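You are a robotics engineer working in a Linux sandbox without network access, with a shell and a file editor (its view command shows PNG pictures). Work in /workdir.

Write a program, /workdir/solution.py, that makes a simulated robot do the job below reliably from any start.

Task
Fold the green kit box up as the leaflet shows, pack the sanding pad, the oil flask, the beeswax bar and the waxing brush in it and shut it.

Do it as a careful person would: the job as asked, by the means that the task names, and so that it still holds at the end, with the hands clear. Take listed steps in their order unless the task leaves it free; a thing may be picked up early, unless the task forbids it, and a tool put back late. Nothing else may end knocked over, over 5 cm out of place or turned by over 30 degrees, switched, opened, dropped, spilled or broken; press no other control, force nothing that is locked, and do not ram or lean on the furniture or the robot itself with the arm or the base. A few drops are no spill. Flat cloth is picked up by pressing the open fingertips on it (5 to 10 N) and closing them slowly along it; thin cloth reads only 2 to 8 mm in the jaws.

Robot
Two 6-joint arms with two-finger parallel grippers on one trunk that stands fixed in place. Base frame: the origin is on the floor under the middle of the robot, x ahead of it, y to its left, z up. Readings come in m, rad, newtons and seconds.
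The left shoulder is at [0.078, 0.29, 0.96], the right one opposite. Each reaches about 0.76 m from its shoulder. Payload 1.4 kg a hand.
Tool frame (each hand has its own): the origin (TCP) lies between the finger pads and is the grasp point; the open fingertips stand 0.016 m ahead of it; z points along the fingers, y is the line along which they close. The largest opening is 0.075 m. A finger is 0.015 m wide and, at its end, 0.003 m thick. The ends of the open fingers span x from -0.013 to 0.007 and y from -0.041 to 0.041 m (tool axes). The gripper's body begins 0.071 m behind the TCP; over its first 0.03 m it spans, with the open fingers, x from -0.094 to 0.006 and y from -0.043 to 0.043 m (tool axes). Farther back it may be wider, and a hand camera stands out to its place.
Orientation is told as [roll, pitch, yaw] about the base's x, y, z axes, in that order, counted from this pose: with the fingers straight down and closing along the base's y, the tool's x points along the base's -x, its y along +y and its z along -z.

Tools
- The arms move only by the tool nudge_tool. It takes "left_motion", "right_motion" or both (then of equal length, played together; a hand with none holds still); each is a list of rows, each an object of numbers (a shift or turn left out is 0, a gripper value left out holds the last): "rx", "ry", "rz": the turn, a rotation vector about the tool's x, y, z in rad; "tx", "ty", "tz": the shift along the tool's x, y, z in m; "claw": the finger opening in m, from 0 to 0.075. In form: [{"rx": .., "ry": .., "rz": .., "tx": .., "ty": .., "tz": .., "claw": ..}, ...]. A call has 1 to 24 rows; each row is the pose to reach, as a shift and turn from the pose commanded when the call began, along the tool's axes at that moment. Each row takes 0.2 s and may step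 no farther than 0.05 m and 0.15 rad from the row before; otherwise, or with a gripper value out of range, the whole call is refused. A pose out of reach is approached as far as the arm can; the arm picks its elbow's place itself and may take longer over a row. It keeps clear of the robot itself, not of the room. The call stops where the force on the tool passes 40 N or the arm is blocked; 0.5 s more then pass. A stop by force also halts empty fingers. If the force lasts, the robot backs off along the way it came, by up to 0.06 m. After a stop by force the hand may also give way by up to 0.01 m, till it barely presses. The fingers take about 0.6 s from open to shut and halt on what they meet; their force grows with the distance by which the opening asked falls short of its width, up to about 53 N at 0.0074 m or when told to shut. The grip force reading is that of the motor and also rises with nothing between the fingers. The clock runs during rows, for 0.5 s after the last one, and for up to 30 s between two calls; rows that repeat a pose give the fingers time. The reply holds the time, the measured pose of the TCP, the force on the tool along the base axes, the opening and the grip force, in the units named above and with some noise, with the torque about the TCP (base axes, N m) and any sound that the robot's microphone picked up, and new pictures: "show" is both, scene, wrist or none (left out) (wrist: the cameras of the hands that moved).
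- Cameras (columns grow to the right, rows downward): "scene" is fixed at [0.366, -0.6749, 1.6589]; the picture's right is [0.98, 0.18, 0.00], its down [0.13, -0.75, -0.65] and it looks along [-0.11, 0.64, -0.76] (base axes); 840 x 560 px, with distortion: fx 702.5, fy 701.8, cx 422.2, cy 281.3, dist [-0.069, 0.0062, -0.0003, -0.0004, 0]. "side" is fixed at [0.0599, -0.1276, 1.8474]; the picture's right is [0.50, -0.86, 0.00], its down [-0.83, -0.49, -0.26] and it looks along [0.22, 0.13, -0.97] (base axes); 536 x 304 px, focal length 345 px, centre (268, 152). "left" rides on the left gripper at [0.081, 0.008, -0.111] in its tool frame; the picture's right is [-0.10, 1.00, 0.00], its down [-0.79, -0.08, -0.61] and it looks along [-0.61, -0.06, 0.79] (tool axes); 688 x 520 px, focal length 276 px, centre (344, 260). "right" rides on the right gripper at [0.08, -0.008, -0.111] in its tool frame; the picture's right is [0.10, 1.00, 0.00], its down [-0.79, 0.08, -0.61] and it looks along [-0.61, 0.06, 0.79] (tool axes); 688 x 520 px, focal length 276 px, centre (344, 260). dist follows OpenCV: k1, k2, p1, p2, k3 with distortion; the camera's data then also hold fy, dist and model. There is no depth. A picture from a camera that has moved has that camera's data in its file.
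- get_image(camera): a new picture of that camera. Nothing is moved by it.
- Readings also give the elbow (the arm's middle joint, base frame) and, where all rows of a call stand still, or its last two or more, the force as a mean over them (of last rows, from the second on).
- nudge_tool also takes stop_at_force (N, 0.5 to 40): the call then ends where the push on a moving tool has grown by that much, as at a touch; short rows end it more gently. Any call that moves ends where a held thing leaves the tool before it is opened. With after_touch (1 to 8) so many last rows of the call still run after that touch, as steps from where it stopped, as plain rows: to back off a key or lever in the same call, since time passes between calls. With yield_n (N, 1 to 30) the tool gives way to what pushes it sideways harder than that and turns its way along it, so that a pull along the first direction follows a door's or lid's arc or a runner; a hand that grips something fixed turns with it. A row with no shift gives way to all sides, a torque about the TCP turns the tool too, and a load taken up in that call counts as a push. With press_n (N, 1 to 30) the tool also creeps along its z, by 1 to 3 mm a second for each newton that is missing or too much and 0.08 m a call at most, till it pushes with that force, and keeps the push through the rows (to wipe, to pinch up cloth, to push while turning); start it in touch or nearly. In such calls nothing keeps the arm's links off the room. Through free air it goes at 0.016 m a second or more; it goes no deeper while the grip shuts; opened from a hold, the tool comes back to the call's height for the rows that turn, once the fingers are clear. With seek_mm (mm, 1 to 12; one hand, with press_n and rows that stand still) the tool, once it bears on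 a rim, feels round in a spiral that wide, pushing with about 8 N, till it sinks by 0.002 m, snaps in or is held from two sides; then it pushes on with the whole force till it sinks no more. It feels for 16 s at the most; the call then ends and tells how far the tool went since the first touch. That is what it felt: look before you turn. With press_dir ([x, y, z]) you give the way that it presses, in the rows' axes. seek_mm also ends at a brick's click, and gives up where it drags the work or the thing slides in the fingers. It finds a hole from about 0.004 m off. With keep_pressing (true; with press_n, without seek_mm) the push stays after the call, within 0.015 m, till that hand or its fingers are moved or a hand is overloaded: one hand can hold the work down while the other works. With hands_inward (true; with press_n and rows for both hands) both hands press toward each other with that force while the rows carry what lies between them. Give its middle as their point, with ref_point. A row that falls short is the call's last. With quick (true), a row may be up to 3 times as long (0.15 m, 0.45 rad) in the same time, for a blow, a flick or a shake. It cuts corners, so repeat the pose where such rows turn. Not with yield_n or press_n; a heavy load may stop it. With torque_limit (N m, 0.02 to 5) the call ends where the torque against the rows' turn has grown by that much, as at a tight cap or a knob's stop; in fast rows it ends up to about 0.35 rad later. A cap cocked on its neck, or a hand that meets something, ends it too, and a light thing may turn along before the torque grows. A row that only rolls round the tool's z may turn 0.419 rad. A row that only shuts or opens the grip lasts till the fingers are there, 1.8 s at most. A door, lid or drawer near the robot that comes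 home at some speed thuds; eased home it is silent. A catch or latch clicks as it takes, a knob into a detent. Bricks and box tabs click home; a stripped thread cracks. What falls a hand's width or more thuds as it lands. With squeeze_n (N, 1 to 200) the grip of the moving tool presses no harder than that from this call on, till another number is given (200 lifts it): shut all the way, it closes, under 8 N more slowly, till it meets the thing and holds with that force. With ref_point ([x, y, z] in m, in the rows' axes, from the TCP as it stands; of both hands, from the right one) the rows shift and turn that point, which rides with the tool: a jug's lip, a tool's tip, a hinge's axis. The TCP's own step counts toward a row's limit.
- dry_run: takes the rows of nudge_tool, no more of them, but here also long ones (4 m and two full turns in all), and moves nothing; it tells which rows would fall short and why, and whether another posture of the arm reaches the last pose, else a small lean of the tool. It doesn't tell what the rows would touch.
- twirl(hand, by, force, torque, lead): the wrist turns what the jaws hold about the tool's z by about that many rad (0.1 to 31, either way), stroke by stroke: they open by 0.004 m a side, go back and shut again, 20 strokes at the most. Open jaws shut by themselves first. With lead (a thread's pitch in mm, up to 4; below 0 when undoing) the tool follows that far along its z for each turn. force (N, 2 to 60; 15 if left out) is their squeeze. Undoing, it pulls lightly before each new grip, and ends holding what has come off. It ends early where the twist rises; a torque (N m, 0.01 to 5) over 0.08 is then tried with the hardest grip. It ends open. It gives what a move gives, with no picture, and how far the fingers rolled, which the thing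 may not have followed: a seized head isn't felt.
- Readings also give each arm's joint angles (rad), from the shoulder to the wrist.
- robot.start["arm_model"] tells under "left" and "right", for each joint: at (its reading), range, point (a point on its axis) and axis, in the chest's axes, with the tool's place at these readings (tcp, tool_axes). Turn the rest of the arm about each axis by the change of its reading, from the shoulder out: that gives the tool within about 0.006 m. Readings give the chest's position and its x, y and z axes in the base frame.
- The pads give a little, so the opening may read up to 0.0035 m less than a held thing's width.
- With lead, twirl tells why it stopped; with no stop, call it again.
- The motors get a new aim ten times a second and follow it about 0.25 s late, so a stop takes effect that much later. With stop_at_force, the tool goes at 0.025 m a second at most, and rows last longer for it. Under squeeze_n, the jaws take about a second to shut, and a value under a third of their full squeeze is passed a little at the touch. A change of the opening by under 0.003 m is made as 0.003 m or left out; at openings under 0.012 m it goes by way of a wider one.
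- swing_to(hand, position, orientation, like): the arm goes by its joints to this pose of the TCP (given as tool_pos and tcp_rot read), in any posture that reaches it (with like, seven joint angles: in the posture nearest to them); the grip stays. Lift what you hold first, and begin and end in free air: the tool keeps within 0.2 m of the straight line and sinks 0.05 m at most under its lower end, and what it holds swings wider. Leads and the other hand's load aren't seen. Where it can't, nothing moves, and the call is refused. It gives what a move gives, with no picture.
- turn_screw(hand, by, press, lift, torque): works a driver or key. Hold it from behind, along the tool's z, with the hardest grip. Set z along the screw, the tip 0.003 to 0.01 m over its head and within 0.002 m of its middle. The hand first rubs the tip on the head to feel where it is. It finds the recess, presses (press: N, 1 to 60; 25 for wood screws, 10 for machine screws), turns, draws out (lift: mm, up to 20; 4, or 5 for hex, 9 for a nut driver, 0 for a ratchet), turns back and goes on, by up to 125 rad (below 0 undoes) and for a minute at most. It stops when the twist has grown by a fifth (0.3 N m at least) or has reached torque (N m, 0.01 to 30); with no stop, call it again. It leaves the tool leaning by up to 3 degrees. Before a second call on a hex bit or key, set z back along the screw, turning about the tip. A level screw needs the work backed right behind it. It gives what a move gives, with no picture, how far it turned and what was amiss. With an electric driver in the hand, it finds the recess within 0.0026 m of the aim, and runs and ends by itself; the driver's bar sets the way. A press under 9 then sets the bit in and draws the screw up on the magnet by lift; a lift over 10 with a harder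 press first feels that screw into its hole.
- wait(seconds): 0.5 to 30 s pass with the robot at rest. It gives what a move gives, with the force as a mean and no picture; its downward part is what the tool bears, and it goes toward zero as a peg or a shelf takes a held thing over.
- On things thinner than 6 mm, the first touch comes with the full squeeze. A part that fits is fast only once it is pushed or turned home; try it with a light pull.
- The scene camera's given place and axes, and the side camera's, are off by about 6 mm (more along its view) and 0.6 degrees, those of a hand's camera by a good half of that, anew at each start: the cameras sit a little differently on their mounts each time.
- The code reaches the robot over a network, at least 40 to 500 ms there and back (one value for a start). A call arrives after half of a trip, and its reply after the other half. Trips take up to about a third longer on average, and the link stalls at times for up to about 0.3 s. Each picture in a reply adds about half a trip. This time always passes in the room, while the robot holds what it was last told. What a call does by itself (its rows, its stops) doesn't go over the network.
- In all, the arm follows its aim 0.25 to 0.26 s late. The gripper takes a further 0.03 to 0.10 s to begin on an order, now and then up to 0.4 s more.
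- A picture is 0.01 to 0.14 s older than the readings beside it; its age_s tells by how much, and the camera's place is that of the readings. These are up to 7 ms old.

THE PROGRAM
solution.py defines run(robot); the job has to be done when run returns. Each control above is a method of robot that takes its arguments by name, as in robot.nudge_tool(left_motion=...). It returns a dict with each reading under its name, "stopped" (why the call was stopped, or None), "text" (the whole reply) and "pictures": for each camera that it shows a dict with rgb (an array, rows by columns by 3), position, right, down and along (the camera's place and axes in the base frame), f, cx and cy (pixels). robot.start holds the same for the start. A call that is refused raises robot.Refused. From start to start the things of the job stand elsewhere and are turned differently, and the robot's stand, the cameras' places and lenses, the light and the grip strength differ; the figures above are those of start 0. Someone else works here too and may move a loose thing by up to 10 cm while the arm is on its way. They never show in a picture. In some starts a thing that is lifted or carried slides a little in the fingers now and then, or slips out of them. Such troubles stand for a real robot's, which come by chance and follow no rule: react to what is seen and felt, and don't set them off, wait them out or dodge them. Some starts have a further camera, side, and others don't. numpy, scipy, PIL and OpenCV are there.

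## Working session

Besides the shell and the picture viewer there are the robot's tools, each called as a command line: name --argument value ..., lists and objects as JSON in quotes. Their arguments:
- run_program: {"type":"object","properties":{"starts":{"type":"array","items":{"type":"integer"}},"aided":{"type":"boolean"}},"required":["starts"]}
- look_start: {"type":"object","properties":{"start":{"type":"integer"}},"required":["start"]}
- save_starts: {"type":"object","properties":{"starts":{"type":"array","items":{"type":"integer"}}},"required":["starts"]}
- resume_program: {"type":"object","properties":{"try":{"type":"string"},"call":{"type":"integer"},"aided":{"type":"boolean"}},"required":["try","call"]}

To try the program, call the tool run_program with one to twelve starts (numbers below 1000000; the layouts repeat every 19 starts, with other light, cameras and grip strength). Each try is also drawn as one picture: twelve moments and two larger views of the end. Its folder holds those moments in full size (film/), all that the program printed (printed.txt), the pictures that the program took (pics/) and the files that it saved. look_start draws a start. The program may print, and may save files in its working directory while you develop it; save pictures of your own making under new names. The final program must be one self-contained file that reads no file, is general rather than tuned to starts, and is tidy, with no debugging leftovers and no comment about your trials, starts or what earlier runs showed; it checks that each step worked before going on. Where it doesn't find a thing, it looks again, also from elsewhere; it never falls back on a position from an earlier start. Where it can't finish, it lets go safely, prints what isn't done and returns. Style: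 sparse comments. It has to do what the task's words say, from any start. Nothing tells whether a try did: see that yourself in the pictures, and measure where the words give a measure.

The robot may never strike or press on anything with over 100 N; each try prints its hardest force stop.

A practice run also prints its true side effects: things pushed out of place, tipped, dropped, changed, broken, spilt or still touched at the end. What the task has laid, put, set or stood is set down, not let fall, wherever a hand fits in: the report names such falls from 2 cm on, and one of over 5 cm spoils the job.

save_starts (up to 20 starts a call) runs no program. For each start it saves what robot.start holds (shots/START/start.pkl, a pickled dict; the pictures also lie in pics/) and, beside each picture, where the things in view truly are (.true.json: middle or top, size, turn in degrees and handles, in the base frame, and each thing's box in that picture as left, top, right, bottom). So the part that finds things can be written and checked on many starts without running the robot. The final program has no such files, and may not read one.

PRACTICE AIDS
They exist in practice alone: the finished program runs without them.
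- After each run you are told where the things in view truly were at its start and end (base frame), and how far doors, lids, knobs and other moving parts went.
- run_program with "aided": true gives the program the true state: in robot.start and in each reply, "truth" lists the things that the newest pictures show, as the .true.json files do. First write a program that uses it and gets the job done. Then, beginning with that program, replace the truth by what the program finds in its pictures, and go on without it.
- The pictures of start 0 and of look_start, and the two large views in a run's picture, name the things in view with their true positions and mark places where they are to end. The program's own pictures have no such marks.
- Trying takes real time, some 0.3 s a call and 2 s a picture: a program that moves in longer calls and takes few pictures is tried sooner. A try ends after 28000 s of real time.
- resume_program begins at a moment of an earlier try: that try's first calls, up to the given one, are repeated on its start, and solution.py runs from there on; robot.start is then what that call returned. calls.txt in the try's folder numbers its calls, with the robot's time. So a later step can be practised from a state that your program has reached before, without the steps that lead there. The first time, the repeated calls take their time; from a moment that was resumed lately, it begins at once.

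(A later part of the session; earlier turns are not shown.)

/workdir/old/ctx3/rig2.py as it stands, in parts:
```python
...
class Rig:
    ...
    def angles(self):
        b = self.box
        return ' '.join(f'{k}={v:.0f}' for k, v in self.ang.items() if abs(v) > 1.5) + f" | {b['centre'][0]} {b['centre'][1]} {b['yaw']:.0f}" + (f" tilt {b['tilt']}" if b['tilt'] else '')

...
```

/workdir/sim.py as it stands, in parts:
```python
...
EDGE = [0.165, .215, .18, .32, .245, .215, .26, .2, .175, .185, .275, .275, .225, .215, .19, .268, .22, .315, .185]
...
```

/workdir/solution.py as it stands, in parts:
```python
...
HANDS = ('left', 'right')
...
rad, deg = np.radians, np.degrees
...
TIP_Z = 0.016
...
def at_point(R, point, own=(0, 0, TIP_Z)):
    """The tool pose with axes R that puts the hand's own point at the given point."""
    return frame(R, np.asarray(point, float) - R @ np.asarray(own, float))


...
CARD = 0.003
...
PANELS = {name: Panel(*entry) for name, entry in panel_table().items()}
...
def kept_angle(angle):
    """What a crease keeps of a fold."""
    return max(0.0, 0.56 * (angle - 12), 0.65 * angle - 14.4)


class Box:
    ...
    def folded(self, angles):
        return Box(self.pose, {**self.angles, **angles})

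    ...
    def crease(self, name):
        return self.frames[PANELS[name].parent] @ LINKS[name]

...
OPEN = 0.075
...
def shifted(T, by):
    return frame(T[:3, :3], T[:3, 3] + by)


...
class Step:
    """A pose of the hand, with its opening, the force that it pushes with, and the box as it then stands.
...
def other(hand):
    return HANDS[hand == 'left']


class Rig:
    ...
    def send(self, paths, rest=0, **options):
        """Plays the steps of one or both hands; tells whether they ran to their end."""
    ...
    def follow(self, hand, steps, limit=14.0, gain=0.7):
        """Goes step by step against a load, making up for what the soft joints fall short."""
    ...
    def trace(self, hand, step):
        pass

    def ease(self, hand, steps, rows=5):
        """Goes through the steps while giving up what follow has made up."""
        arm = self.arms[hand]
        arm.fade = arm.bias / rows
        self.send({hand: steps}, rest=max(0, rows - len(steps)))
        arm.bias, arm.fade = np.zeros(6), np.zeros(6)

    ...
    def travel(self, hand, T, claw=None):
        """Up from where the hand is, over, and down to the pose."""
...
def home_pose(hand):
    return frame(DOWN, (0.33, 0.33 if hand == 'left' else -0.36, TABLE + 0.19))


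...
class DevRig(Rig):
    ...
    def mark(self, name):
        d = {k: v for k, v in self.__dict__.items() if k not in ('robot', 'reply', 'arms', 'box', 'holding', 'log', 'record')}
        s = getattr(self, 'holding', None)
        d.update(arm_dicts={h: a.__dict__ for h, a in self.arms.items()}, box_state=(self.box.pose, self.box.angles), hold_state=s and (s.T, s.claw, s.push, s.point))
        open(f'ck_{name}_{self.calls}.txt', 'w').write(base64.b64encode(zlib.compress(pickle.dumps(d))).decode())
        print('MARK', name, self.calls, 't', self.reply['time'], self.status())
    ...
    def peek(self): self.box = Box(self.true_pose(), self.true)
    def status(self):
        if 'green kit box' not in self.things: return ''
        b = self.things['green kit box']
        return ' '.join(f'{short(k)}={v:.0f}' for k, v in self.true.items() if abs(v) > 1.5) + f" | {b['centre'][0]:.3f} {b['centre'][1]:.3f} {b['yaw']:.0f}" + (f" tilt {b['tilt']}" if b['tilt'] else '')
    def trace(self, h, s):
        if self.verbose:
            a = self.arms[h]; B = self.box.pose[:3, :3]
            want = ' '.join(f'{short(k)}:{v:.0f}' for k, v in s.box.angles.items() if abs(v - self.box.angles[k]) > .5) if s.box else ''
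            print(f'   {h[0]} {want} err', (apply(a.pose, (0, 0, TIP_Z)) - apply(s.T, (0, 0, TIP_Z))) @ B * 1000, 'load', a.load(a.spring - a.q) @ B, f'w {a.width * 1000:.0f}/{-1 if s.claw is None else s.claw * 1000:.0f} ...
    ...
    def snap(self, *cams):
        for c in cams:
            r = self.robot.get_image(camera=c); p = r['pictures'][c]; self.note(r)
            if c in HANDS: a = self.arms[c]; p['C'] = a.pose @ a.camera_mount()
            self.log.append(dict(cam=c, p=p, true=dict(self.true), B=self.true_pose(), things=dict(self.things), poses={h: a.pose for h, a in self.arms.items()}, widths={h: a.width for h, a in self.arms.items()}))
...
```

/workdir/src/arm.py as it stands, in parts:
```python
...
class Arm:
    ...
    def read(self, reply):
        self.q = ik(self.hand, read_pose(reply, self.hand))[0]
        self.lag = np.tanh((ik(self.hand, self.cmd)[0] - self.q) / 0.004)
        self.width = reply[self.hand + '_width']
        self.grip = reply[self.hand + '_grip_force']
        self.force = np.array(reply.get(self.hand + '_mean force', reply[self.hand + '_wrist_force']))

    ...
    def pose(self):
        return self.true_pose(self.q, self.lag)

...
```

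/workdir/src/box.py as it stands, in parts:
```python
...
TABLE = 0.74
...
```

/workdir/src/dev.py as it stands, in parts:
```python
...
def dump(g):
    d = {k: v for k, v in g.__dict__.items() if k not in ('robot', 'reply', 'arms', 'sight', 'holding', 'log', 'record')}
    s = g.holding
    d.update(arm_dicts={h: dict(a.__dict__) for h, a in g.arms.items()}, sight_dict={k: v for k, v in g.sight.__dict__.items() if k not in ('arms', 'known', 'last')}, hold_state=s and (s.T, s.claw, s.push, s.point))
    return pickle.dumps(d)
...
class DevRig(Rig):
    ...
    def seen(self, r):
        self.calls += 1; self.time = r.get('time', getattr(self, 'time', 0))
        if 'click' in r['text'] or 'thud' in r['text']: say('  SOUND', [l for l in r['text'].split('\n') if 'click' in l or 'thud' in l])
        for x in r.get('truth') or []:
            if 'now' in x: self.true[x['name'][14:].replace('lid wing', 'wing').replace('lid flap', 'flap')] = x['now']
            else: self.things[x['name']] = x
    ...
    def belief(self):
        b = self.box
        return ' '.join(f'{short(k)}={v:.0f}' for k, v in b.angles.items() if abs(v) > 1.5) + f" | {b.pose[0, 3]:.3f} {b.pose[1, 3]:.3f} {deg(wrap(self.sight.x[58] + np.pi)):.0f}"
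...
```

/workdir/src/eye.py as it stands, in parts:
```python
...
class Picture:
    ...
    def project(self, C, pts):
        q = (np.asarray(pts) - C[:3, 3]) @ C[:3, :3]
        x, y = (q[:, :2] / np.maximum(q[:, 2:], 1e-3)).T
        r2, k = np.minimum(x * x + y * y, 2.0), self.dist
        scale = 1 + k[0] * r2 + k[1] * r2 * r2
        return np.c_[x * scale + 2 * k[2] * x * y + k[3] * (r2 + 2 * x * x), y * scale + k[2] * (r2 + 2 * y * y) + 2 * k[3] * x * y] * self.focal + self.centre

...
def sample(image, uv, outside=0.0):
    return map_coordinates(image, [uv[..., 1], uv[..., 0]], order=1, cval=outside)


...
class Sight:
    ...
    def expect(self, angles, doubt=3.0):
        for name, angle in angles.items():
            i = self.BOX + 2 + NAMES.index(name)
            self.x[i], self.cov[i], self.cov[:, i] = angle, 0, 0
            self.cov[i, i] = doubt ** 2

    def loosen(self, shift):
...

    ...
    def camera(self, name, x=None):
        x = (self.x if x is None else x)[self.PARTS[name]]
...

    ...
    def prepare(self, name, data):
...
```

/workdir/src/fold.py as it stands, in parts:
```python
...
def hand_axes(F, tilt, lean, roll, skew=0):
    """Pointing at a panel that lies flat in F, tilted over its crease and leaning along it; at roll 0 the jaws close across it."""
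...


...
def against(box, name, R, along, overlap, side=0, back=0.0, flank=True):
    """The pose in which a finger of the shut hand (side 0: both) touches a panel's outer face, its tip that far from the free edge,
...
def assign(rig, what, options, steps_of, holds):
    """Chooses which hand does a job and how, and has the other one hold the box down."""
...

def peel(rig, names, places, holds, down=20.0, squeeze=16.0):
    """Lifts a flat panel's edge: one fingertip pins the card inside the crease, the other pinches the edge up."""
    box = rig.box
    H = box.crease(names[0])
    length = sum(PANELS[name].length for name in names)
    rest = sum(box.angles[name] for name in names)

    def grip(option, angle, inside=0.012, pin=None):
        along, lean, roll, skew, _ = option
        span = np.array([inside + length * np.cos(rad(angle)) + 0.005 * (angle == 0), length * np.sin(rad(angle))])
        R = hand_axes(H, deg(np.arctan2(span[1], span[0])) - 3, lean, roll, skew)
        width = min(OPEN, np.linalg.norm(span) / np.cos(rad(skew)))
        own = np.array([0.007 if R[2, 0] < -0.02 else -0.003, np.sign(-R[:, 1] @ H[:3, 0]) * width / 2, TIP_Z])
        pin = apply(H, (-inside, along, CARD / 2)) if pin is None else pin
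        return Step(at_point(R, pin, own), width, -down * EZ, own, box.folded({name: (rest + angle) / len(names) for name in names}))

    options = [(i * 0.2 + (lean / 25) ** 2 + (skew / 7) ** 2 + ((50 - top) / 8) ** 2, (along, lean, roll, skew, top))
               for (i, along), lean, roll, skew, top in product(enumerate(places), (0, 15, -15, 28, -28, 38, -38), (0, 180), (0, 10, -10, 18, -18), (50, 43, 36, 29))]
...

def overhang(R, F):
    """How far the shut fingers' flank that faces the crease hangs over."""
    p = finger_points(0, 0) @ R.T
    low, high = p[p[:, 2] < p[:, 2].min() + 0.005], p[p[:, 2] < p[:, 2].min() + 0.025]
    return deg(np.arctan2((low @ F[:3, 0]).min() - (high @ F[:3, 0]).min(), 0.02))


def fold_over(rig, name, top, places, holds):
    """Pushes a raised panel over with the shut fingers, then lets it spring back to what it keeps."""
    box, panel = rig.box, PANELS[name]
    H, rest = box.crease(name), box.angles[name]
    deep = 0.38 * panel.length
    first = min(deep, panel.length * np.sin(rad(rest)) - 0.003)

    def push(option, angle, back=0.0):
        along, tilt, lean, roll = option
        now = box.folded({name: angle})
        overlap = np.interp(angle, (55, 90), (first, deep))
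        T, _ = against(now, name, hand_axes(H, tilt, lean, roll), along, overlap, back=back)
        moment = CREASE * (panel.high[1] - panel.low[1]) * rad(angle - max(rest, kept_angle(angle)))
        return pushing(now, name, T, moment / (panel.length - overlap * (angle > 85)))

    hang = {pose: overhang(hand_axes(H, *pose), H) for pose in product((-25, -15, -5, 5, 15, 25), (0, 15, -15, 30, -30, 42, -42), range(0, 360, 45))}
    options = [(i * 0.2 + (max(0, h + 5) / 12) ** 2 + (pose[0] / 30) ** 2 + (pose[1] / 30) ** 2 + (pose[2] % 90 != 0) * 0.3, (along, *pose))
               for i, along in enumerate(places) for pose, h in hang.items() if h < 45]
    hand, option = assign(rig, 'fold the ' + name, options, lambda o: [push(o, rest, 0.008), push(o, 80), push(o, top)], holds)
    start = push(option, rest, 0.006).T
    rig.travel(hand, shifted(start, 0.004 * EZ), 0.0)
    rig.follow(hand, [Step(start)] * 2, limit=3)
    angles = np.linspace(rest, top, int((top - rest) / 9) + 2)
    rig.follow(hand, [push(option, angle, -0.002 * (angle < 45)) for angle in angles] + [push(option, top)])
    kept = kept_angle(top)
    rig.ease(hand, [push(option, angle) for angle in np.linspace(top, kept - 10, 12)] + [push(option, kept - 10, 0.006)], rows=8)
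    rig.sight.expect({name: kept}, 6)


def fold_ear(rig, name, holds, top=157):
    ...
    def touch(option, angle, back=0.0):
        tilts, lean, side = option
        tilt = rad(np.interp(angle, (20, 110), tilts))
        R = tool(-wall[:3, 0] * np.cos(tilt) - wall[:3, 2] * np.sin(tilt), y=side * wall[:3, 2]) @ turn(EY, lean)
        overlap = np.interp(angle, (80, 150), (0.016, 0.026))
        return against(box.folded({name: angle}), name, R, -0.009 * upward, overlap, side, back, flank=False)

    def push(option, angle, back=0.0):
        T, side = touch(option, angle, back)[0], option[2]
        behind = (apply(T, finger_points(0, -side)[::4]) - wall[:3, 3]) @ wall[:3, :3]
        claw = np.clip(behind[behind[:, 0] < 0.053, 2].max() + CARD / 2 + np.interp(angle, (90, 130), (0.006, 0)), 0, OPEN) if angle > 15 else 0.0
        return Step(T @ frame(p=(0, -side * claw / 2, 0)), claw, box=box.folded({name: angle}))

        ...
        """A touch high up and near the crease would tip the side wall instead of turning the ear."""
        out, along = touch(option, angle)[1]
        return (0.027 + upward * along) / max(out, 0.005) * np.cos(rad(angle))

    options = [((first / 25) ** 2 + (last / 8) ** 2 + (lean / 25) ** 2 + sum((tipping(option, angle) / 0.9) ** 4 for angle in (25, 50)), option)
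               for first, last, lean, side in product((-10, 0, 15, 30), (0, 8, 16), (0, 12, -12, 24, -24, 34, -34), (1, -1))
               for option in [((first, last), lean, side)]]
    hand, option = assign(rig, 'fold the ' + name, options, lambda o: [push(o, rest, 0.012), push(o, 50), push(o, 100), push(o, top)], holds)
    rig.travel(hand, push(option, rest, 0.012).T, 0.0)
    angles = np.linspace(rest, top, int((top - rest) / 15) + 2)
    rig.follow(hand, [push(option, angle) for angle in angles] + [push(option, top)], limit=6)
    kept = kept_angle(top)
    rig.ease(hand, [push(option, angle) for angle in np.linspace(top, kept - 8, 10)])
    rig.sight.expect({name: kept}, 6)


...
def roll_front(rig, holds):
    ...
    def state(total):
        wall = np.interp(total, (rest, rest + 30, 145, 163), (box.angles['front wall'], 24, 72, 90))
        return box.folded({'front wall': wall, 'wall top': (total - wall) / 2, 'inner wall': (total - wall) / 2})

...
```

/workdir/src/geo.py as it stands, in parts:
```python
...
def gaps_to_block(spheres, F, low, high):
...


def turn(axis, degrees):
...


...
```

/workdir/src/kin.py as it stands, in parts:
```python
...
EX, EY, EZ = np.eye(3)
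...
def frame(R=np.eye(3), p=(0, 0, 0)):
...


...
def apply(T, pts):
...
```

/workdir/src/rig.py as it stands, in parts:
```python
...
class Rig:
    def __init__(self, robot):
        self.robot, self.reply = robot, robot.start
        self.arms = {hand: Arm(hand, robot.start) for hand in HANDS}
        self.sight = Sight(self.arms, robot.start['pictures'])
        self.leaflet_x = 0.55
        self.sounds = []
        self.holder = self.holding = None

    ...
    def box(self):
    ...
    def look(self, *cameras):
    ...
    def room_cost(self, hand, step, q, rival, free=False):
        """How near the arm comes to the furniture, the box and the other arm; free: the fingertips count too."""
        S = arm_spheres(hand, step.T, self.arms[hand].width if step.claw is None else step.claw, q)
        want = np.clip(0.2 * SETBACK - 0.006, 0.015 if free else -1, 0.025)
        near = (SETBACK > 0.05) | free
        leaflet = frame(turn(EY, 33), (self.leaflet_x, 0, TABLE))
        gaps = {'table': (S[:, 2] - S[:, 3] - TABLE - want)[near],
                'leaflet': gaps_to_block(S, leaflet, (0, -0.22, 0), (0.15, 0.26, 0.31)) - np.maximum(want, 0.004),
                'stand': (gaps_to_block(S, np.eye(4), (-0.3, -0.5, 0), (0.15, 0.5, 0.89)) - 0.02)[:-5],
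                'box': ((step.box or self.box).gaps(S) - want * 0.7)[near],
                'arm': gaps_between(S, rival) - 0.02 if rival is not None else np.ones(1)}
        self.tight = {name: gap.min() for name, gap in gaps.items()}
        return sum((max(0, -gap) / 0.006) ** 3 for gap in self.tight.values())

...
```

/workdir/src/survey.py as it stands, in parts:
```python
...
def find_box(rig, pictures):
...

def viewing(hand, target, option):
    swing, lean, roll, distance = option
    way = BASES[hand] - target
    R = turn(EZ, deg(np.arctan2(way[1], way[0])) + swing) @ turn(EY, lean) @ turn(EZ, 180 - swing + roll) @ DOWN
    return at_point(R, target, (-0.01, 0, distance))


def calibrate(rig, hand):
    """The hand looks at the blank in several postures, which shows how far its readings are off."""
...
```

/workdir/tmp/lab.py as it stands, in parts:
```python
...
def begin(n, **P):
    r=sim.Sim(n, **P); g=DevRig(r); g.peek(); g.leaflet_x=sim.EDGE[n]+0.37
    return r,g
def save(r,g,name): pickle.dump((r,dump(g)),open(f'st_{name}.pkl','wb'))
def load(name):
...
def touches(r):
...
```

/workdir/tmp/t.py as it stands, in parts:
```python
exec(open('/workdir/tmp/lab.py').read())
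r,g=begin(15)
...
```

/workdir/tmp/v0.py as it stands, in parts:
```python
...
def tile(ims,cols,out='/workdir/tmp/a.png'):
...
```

View /workdir/tmp/a.png

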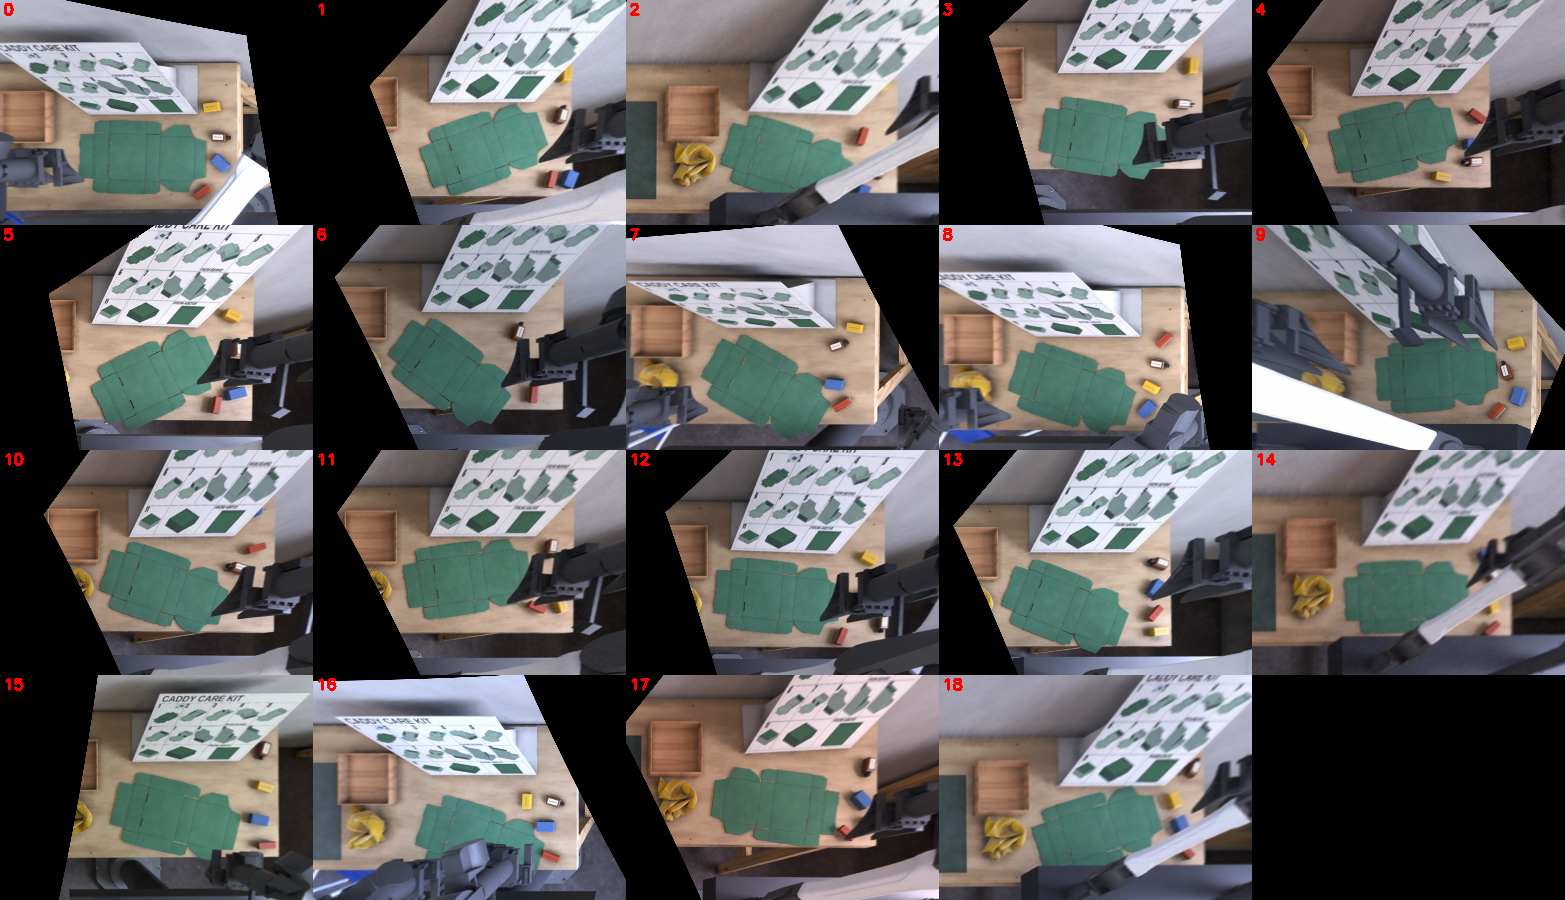

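```bash
cd /workdir; python3 - <<'E'
def sub(f,a,b,n=1):
    s=open(f).read(); assert a in s,(f,a); open(f,'w').write(s.replace(a,b) if n==0 else s.replace(a,b,n))
sub('src/survey.py','def viewing(','''def find_leaflet(rig, pictures):
    """The pose of the leaflet, from the line along which table turns into paper; None if that isn't seen."""
    cell, length = 0.004, 105
    near = rig.box.pose[0, 3] + 0.05
    grid = np.stack(np.meshgrid(np.arange(0, 0.3, cell), np.arange(-0.45, 0.45, cell), [0], indexing='ij'), -1)[:, :, 0]
    best = (0.08, None)
    for yaw in range(-12, 13):
        F = frame(turn(EZ, yaw), (near, rig.box.pose[1, 3], TABLE))
        votes, weights = 0, 0.2
        for picture in pictures:
            uv = picture.project(rig.sight.camera(picture.camera), apply(F, grid.reshape(-1, 3))).reshape(*grid.shape[:2], 2)
            red, green, blue = (sample(picture.rgb[..., i], uv) + 5 for i in range(3))
            pale, clear = blue / np.maximum(red, green), sample(picture.clear, uv)
            weight = clear[4:] * clear[:-4] * (1 if picture.camera == 'scene' else 0.3)
            votes += weight * np.clip(np.minimum(np.log(blue[4:] / blue[:-4]), 2 * (pale[4:] - pale[:-4])), -0.1, 0.3)
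            weights += weight
        score = cv2.blur(votes / weights, (length, 3), borderType=cv2.BORDER_CONSTANT) * (1 - grid[2:-2, :, 0])
        i, j = np.unravel_index(score.argmax(), score.shape)
        if score[i, j] > best[0]:
            best = score[i, j], frame(turn(EZ, yaw) @ turn(EY, 33), apply(F, grid[i + 2, j]))
    return best[1]


def viewing(''')
sub('src/rig.py','''        self.leaflet_x = 0.55
''','''        self.leaflet = None
''')
sub('src/rig.py','''        leaflet = frame(turn(EY, 33), (self.leaflet_x, 0, TABLE))
''','')
sub('src/rig.py','gaps_to_block(S, leaflet, (0, -0.22, 0), (0.15, 0.26, 0.31))','gaps_to_block(S, self.leaflet, (0, -0.225, 0), (0.05, 0.225, 0.31))')
sub('tmp/lab.py','g.leaflet_x=sim.EDGE[n]+0.37','g.leaflet=frame(turn(EY,33),(sim.EDGE[n]+0.37,0.05,TABLE))')
E
cat > tmp/l1.py <<'E'
exec(open('/workdir/tmp/v0.py').read())
for f in 'rig survey'.split(): exec(compile(open(f'/workdir/src/{f}.py').read(), f, 'exec'))
class R: pass
ims=[]; out={}
for n in range(19):
    r=R(); r.start=st=pickle.load(open(f'/workdir/shots/{n}/start.pkl','rb')); g=Rig(r)
    P=[g.sight.prepare(c,d) for c,d in st['pictures'].items()]; t=time.time()
    f=find_box(g,P); L=find_leaflet(g,P); print(n,f'{f:.2f}',L is not None and L[:2,3]*1000,f'{time.time()-t:.1f}'); out[n]=L
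    p=[p for p in P if p.camera=='scene'][0]; v=p.rgb.clip(0,255).astype('u1')
    if L is not None: cv2.polylines(v,[p.project(g.sight.camera('scene'),apply(L,[(0,-.21,0),(0,.21,0),(0,.21,.297),(0,-.21,.297)])).astype('i4')],True,(255,0,0),2)
    ims.append(cv2.resize(v,None,fx=.37,fy=.37,interpolation=cv2.INTER_AREA))
tile(ims,5); pickle.dump(out,open('leaflets.pkl','wb'))
E
cd tmp; python3 l1.py
```

```text
0 0.99 [535.5 123.4] 2.0
1 0.99 [601.1  18.5] 2.3
2 0.98 [543.4  20.6] 2.0
3 1.00 [694.3  11.2] 2.1
4 1.00 [627.9  85.5] 1.6
5 1.00 [589.3 127.9] 2.2
6 0.99 [648.4  52. ] 2.0
7 0.99 [587.3  97. ] 2.0
8 0.99 [550.9 122. ] 2.1
9 0.97 [553.4 -35.3] 2.1
10 0.95 [649.8 -22.9] 2.2
11 1.00 [648.6  19.6] 2.2
12 1.00 [587.9  59.2] 2.2
13 0.98 [592.4 119.1] 2.2
14 0.97 [594.9  31.9] 2.0
15 0.99 [650.7 -31. ] 2.4
16 0.98 [592.   26.5] 2.3
17 0.98 [688.2   8.6] 1.3
18 0.98 [551.5   9. ] 1.2
```

View /workdir/tmp/a.png

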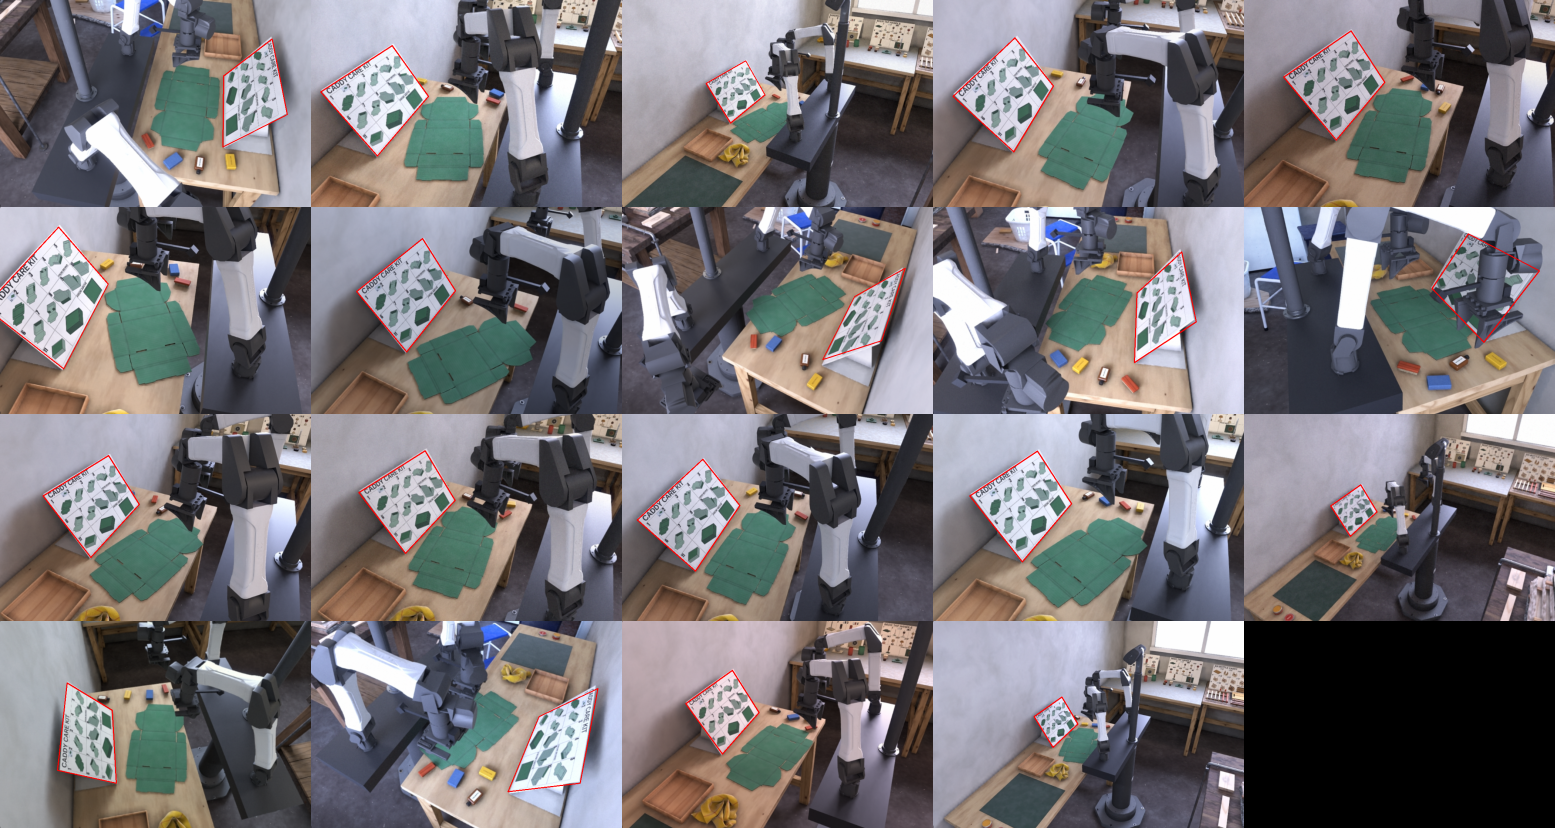

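```bash
cd /workdir; python3 - <<'E'
def sub(f,a,b,n=1):
    s=open(f).read(); assert a in s,(f,a); open(f,'w').write(s.replace(a,b) if n==0 else s.replace(a,b,n))
s=open('src/fold.py').read()
a=s.index('def peel('); b=s.index('def overhang(')
s=s[:a]+'''def approach(rig, hand, pose_of, claw):
    """Travels to a pose close to the work, looks from there, and makes up for what that shows."""
    rig.travel(hand, pose_of(), claw)
    rig.sight.loosen(0.002)
    rig.look(hand)
    rig.follow(hand, [Step(pose_of())], limit=3)


def peel(rig, names, places, holds, down=18.0, squeeze=14.0):
    """Lifts a flat panel's edge: one fingertip pins the card inside the crease, the other pinches the edge up."""
    length = sum(PANELS[name].length for name in names)
    rest = sum(rig.box.angles[name] for name in names)

    def grip(option, angle, inside=min(0.016, 0.069 - length), pin=None):
        along, lean, roll, skew, _ = option
        H = rig.box.crease(names[0])
        span = np.array([inside + length * np.cos(rad(angle)) + 0.005 * (angle == 0), length * np.sin(rad(angle))])
        R = hand_axes(H, deg(np.arctan2(span[1], span[0])) - 3, lean, roll, skew)
        width = min(OPEN, np.linalg.norm(span) / np.cos(rad(skew)))
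        own = np.array([0.007 if R[2, 0] < -0.02 else -0.003, np.sign(-R[:, 1] @ H[:3, 0]) * width / 2, TIP_Z])
        pin = apply(H, (-inside, along, CARD / 2)) if pin is None else pin
        return Step(at_point(R, pin, own), width, -down * EZ, own, rig.box.folded({name: (rest + angle) / len(names) for name in names}))

    options = [(i * 0.2 + (lean / 25) ** 2 + (skew / 7) ** 2 + ((50 - top) / 8) ** 2, (along, lean, roll, skew, top))
               for (i, along), lean, roll, skew, top in product(enumerate(places), (0, 15, -15, 28, -28, 38, -38), (0, 180), (0, 10, -10, 18, -18), (50, 43, 36, 29))]
    hand, option = assign(rig, 'lift the ' + names[-1], options, lambda o: [grip(o, angle) for angle in (0, o[-1])], holds)
    arm, top = rig.arms[hand], option[-1]
    approach(rig, hand, lambda: shifted(grip(option, 0).T, (0.012 + length * np.sin(rad(rest))) * EZ), grip(option, 0).claw)
    start = grip(option, 0)
    middle = start.point * [1, 0.6, 1]
    rig.follow(hand, [Step(shifted(start.T, z * EZ)) for z in (0.005, 0.003)], limit=3)
    rig.send({hand: [Step(start.T, None, start.push * part, middle) for part in (0.1, 0.25, 0.5, 1)]}, rest=1)
    rig.trace(hand, start); rig.snap(hand)
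    rig.send({hand: [Step(start.T, 0.0, start.push, middle)]}, squeeze_n=squeeze)
    rig.trace(hand, start); rig.snap(hand)
    pin = apply(arm.pose, start.point * [1, arm.width / start.claw, 1])
    pin[2] = TABLE + CARD
    inside = max(0.0, arm.width * np.cos(rad(option[3])) - length + 0.001)
    steps = [grip(option, angle, inside, pin) for angle in np.linspace(0, top, top // 3)[1:]]
    for step in steps:
        step.claw = None
    for part in np.array_split(steps, rig.parts):
        rig.send({hand: list(part)})
        rig.trace(hand, part[-1]); rig.snap(hand)
    lifted = arm.width > length - 0.008
    last = steps[-1]
    rig.send({hand: [Step(last.T, OPEN, last.push, last.point)]}, squeeze_n=200)
    rig.ease(hand, [Step(last.T, None, last.push * 0.4, last.point), Step(last.T), Step(shifted(last.T, 0.015 * EZ))])
    rig.sight.expect({name: kept_angle((rest + top - 4) / len(names)) for name in names}, 6)
    rig.snap(hand, 'scene')
    return lifted


'''+s[b:]
open('src/fold.py','w').write(s)
sub('src/fold.py','''    box, panel = rig.box, PANELS[name]
    H, rest = box.crease(name), box.angles[name]
    deep''','''    panel = PANELS[name]
    H, rest = rig.box.crease(name), rig.box.angles[name]
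    deep''')
sub('src/fold.py','''        now = box.folded({name: angle})
        overlap = np.interp(angle, (55, 90), (first, deep))''','''        now = rig.box.folded({name: angle})
        overlap = np.interp(angle, (55, 90), (first, deep))''')
sub('src/fold.py','''    start = push(option, rest, 0.006).T
    rig.travel(hand, shifted(start, 0.004 * EZ), 0.0)
    rig.follow(hand, [Step(start)] * 2, limit=3)
''','''    approach(rig, hand, lambda: shifted(push(option, rest, 0.008).T, 0.008 * EZ), 0.0)
    rig.follow(hand, [Step(push(option, rest, 0.006).T)] * 2, limit=3)
''',0)if 0 else None
s=open('src/fold.py').read()
s=s.replace('''    start = push(option, rest, 0.006).T
    rig.travel(hand, shifted(start, 0.004 * EZ), 0.0)
    rig.follow(hand, [Step(start)] * 2, limit=3)
''','''    approach(rig, hand, lambda: shifted(push(option, rest, 0.008).T, 0.008 * EZ), 0.0)
    rig.follow(hand, [Step(push(option, rest, 0.006).T)] * 2, limit=3)
''')
s=s.replace('''    box = rig.box
    H, rest = box.crease(name), box.angles[name]
    wall = box.frames[PANELS[name].parent]
    upward = np.sign(H[2, 1])

    def touch(option, angle, back=0.0):
        tilts, lean, side = option
''','''    rest, upward = rig.box.angles[name], np.sign(rig.box.crease(name)[2, 1])

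    def touch(option, angle, back=0.0):
        tilts, lean, side = option
        wall = rig.box.frames[PANELS[name].parent]
''')
s=s.replace("return against(box.folded({name: angle}), name, R, -0.009","return against(rig.box.folded({name: angle}), name, R, -0.009")
s=s.replace("T, side = touch(option, angle, back)[0], option[2]\n","T, side, wall = touch(option, angle, back)[0], option[2], rig.box.frames[PANELS[name].parent]\n")
s=s.replace("claw, box=box.folded({name: angle}))","claw, box=rig.box.folded({name: angle}))")
s=s.replace("rig.travel(hand, push(option, rest, 0.012).T, 0.0)","approach(rig, hand, lambda: push(option, rest, 0.012).T, 0.0)")
s=s.replace("return box.folded({'front wall': wall","return rig.box.folded({'front wall': wall")
open('src/fold.py','w').write(s)
E
cat > src/p1.py <<'E'

BASE=[('base',s) for s in ((0,-0.03),(0,0.03),(0,-0.05),(0,0.05),(0,0))]
def opening(g):
    P=[g.sight.prepare(c,d) for c,d in g.robot.start['pictures'].items()]
    say('found', find_box(g,P), g.belief(), g.status()); g.leaflet=find_leaflet(g,P)
    for h in HANDS: g.travel(h, home_pose(h))
    g.look('scene','side')
    for h in HANDS: calibrate(g,h); g.travel(h, home_pose(h))
    g.mark('cal')
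def play(g):
    opening(g); g.parts=3
    for name in sorted(('right side','left side'), key=lambda n: -g.box.frames[n][0,3]):
        for k in range(3):
            say(peel(g,[name],[0,0.03,-0.03,0.055,-0.055],BASE), g.status()); g.peek()
            if g.box.angles[name]>9: break
        fold_over(g,name,155,[0,0.03,-0.03,0.05,-0.05],BASE); g.snap('scene',other(g.holder)); g.peek()
        g.mark(name.split()[0]+'side')
E
cat > mk.sh <<'E'
#!/bin/bash
cd /workdir; for f in kin arm box geo eye rig survey fold $(ls src | grep -E '^(pack|shut)\.py' | sed 's/.py//') dev "$@"; do cat src/$f.py; done > solution.py; python3 -m py_compile solution.py
E
./mk.sh p1
cat > tmp/s2.py <<'E'
exec(open('/workdir/tmp/lab.py').read())
r,g=begin(int(sys.argv[1])); t=time.time(); g.parts=1; g.verbose=len(sys.argv)>2
for h in HANDS: g.travel(h, home_pose(h))
for h in HANDS: calibrate(g,h); g.travel(h, home_pose(h)); print(r.d.time)
for name in ('right side','left side'):
    print(peel(g,[name],[0,0.03,-0.03,0.055,-0.055],BASE), g.status())
    g.peek()
    fold_over(g,name,160,[0,0.03,-0.03,0.05,-0.05],BASE); print(g.status()); g.peek()
print(time.time()-t,r.d.time); touches(r); save(r,g,'sides'+sys.argv[1])
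E
cd tmp; python3 s2.py 15
```

```text
25.299999999996857
47.30000000001184
   holder right tip err [-3.1  0.8  0.4] load [  0.   -0.6 -19.7] F [-1.7 -0.5 22.3]
l lift the right side ((0, -15, 0, 0, 50), ('base', (0, -0.03), -78, 46, 90)) cost 0.9 reach 0.0 {}
True rs=15 | 0.437 0.067 166
   holder right tip err [-3.3  0.8  0.3] load [  0.1  -0.6 -19.7] F [-1.7 -0.5 22.3]
l fold the right side ((0, -5, 0, 180), None) cost -2.4 reach 0.0 {}
rs=80 | 0.436 0.068 166
   holder right tip err [-3.2  0.8  0.3] load [  0.   -0.6 -19.7] F [-1.6 -0.5 22.3]
l lift the left side ((0, 28, 180, 10, 36), None) cost 5.6 reach 1.6 {'table': -3, 'box': -4}
True ls=10 rs=80 | 0.436 0.068 166
   holder left tip err [-1.7  0.9 -0.1] load [  0.8  -0.6 -20.7] F [ 1.5 -0.3 23. ]
r fold the left side ((-0.05, 5, -42, 90), ('base', (0, -0.03), 145, 28, 180)) cost 4.0 reach 0.3 {'arm': 0}
ls=10 rs=80 | 0.436 0.068 166
64.36704277992249 164.8000000000588
[]
```

```bash
cd /workdir/tmp; python3 s2.py 15 v | tail -32
```

```text
   55 l  err [ 0.3 -1.6  1. ] load [-0.   0.2  0.1] w 75/-1 g 0 rs=80 | 0.436 0.068 166
   56 l  err [-0.2  0.3 -0.2] load [  1.6  -0.1 -18. ] w 75/75 g 0 rs=80 | 0.436 0.068 166
   57 l  err [-0.8  0.2 -0.1] load [  1.6  -0.1 -18.3] w 68/75 g 14 rs=80 | 0.436 0.068 166
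   58 l ls:36 err [ 7.7  1.6 -2.8] load [ -1.    1.1 -15.6] w 52/-1 g 14 ls=32 rs=80 | 0.436 0.068 166
True ls=10 rs=80 | 0.436 0.068 166
   holder left tip err [-1.7  0.9 -0.1] load [  0.8  -0.6 -20.7] F [ 1.5 -0.3 23. ]
r fold the left side ((-0.05, 5, -42, 90), ('base', (0, -0.03), 145, 28, 180)) cost 4.0 reach 0.3 {'arm': 0}
   67 r  err [-5.6  2.5 -4.9] load [ 0.3 -1.2  1.2] w -2/-1 g 45 ls=10 rs=80 | 0.436 0.068 166
   68 r  err [ 1.7 -0.9  0.9] load [ 0.1 -0.4  0.3] w -2/-1 g 45 ls=10 rs=80 | 0.436 0.068 166
   69 r  err [ 1.2 -1.1  0.3] load [ 0.1 -0.1  0. ] w -2/-1 g 45 ls=10 rs=80 | 0.436 0.068 166
   70 r  err [1.5 1.  3.7] load [ 0.1 -0.2  0. ] w -2/0 g 45 ls=10 rs=80 | 0.436 0.068 166
   71 r ls:19 err [0.4 0.7 3.6] load [-0.1 -0.1  0.2] w -2/0 g 45 ls=10 rs=80 | 0.436 0.068 166
   72 r ls:27 err [-2.5  1.4  3.4] load [ 0.  -0.   0.1] w -2/0 g 45 ls=10 rs=80 | 0.436 0.068 166
   73 r ls:36 err [-0.7  1.   3.6] load [ 0.  -0.  -0.2] w -2/0 g 45 ls=10 rs=80 | 0.436 0.068 166
   74 r ls:45 err [1.3 0.2 3.3] load [-0.  -0.1 -0. ] w -2/0 g 45 ls=10 rs=80 | 0.436 0.068 166
   75 r ls:54 err [0.2 0.6 2.9] load [-0.  -0.2  0.1] w -2/0 g 45 ls=10 rs=80 | 0.436 0.068 166
   76 r ls:63 err [-0.5  0.4  2.2] load [ 0.  -0.1  0.1] w -2/0 g 45 ls=10 rs=80 | 0.436 0.068 166
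   77 r ls:72 err [-1.2  0.6  1.9] load [ 0.  -0.2  0.1] w -2/0 g 45 ls=10 rs=80 | 0.436 0.068 166
   78 r ls:80 err [-1.7  0.6  1.6] load [ 0.  -0.2  0.1] w -2/0 g 45 ls=10 rs=80 | 0.436 0.068 166
   79 r ls:89 err [-17.4   1.7  -3.8] load [ 0.1 -0.4  0.4] w -2/0 g 45 ls=10 rs=80 | 0.436 0.068 166
   80 r ls:98 err [-7.3  0.6 -1.3] load [ 0.1 -0.3  0.3] w -2/0 g 45 ls=10 rs=80 | 0.436 0.068 166
   81 r ls:107 err [-4.3 -0.6 -1.1] load [ 0. -0.  0.] w -2/0 g 45 ls=10 rs=80 | 0.436 0.068 166
   82 r ls:116 err [-4.2 -0.9 -1.7] load [ 0.  -0.1  0.1] w -2/0 g 45 ls=10 rs=80 | 0.436 0.068 166
   83 r ls:125 err [-3.8 -1.3 -2.1] load [ 0.  -0.1  0.1] w -2/0 g 45 ls=10 rs=80 | 0.436 0.068 166
   84 r ls:133 err [-3.4 -1.7 -2.5] load [ 0.  -0.1  0.1] w -2/0 g 45 ls=10 rs=80 | 0.436 0.068 166
   85 r ls:142 err [-2.9 -2.  -2.8] load [ 0.  -0.1  0.1] w -2/0 g 45 ls=10 rs=80 | 0.436 0.068 166
   86 r ls:151 err [-2.1 -2.2 -2.5] load [ 0. -0.  0.] w -2/0 g 45 ls=10 rs=80 | 0.436 0.068 166
   87 r ls:160 err [-0.8 -2.1 -0.6] load [ 0.   0.1 -0.2] w -2/0 g 45 ls=10 rs=80 | 0.436 0.068 166
   88 r ls:160 err [-0.7 -2.  -0.5] load [-0.   0.  -0.1] w -2/0 g 45 ls=10 rs=80 | 0.436 0.068 166
ls=10 rs=80 | 0.436 0.068 166
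62.84984850883484 164.8000000000588
[]
```

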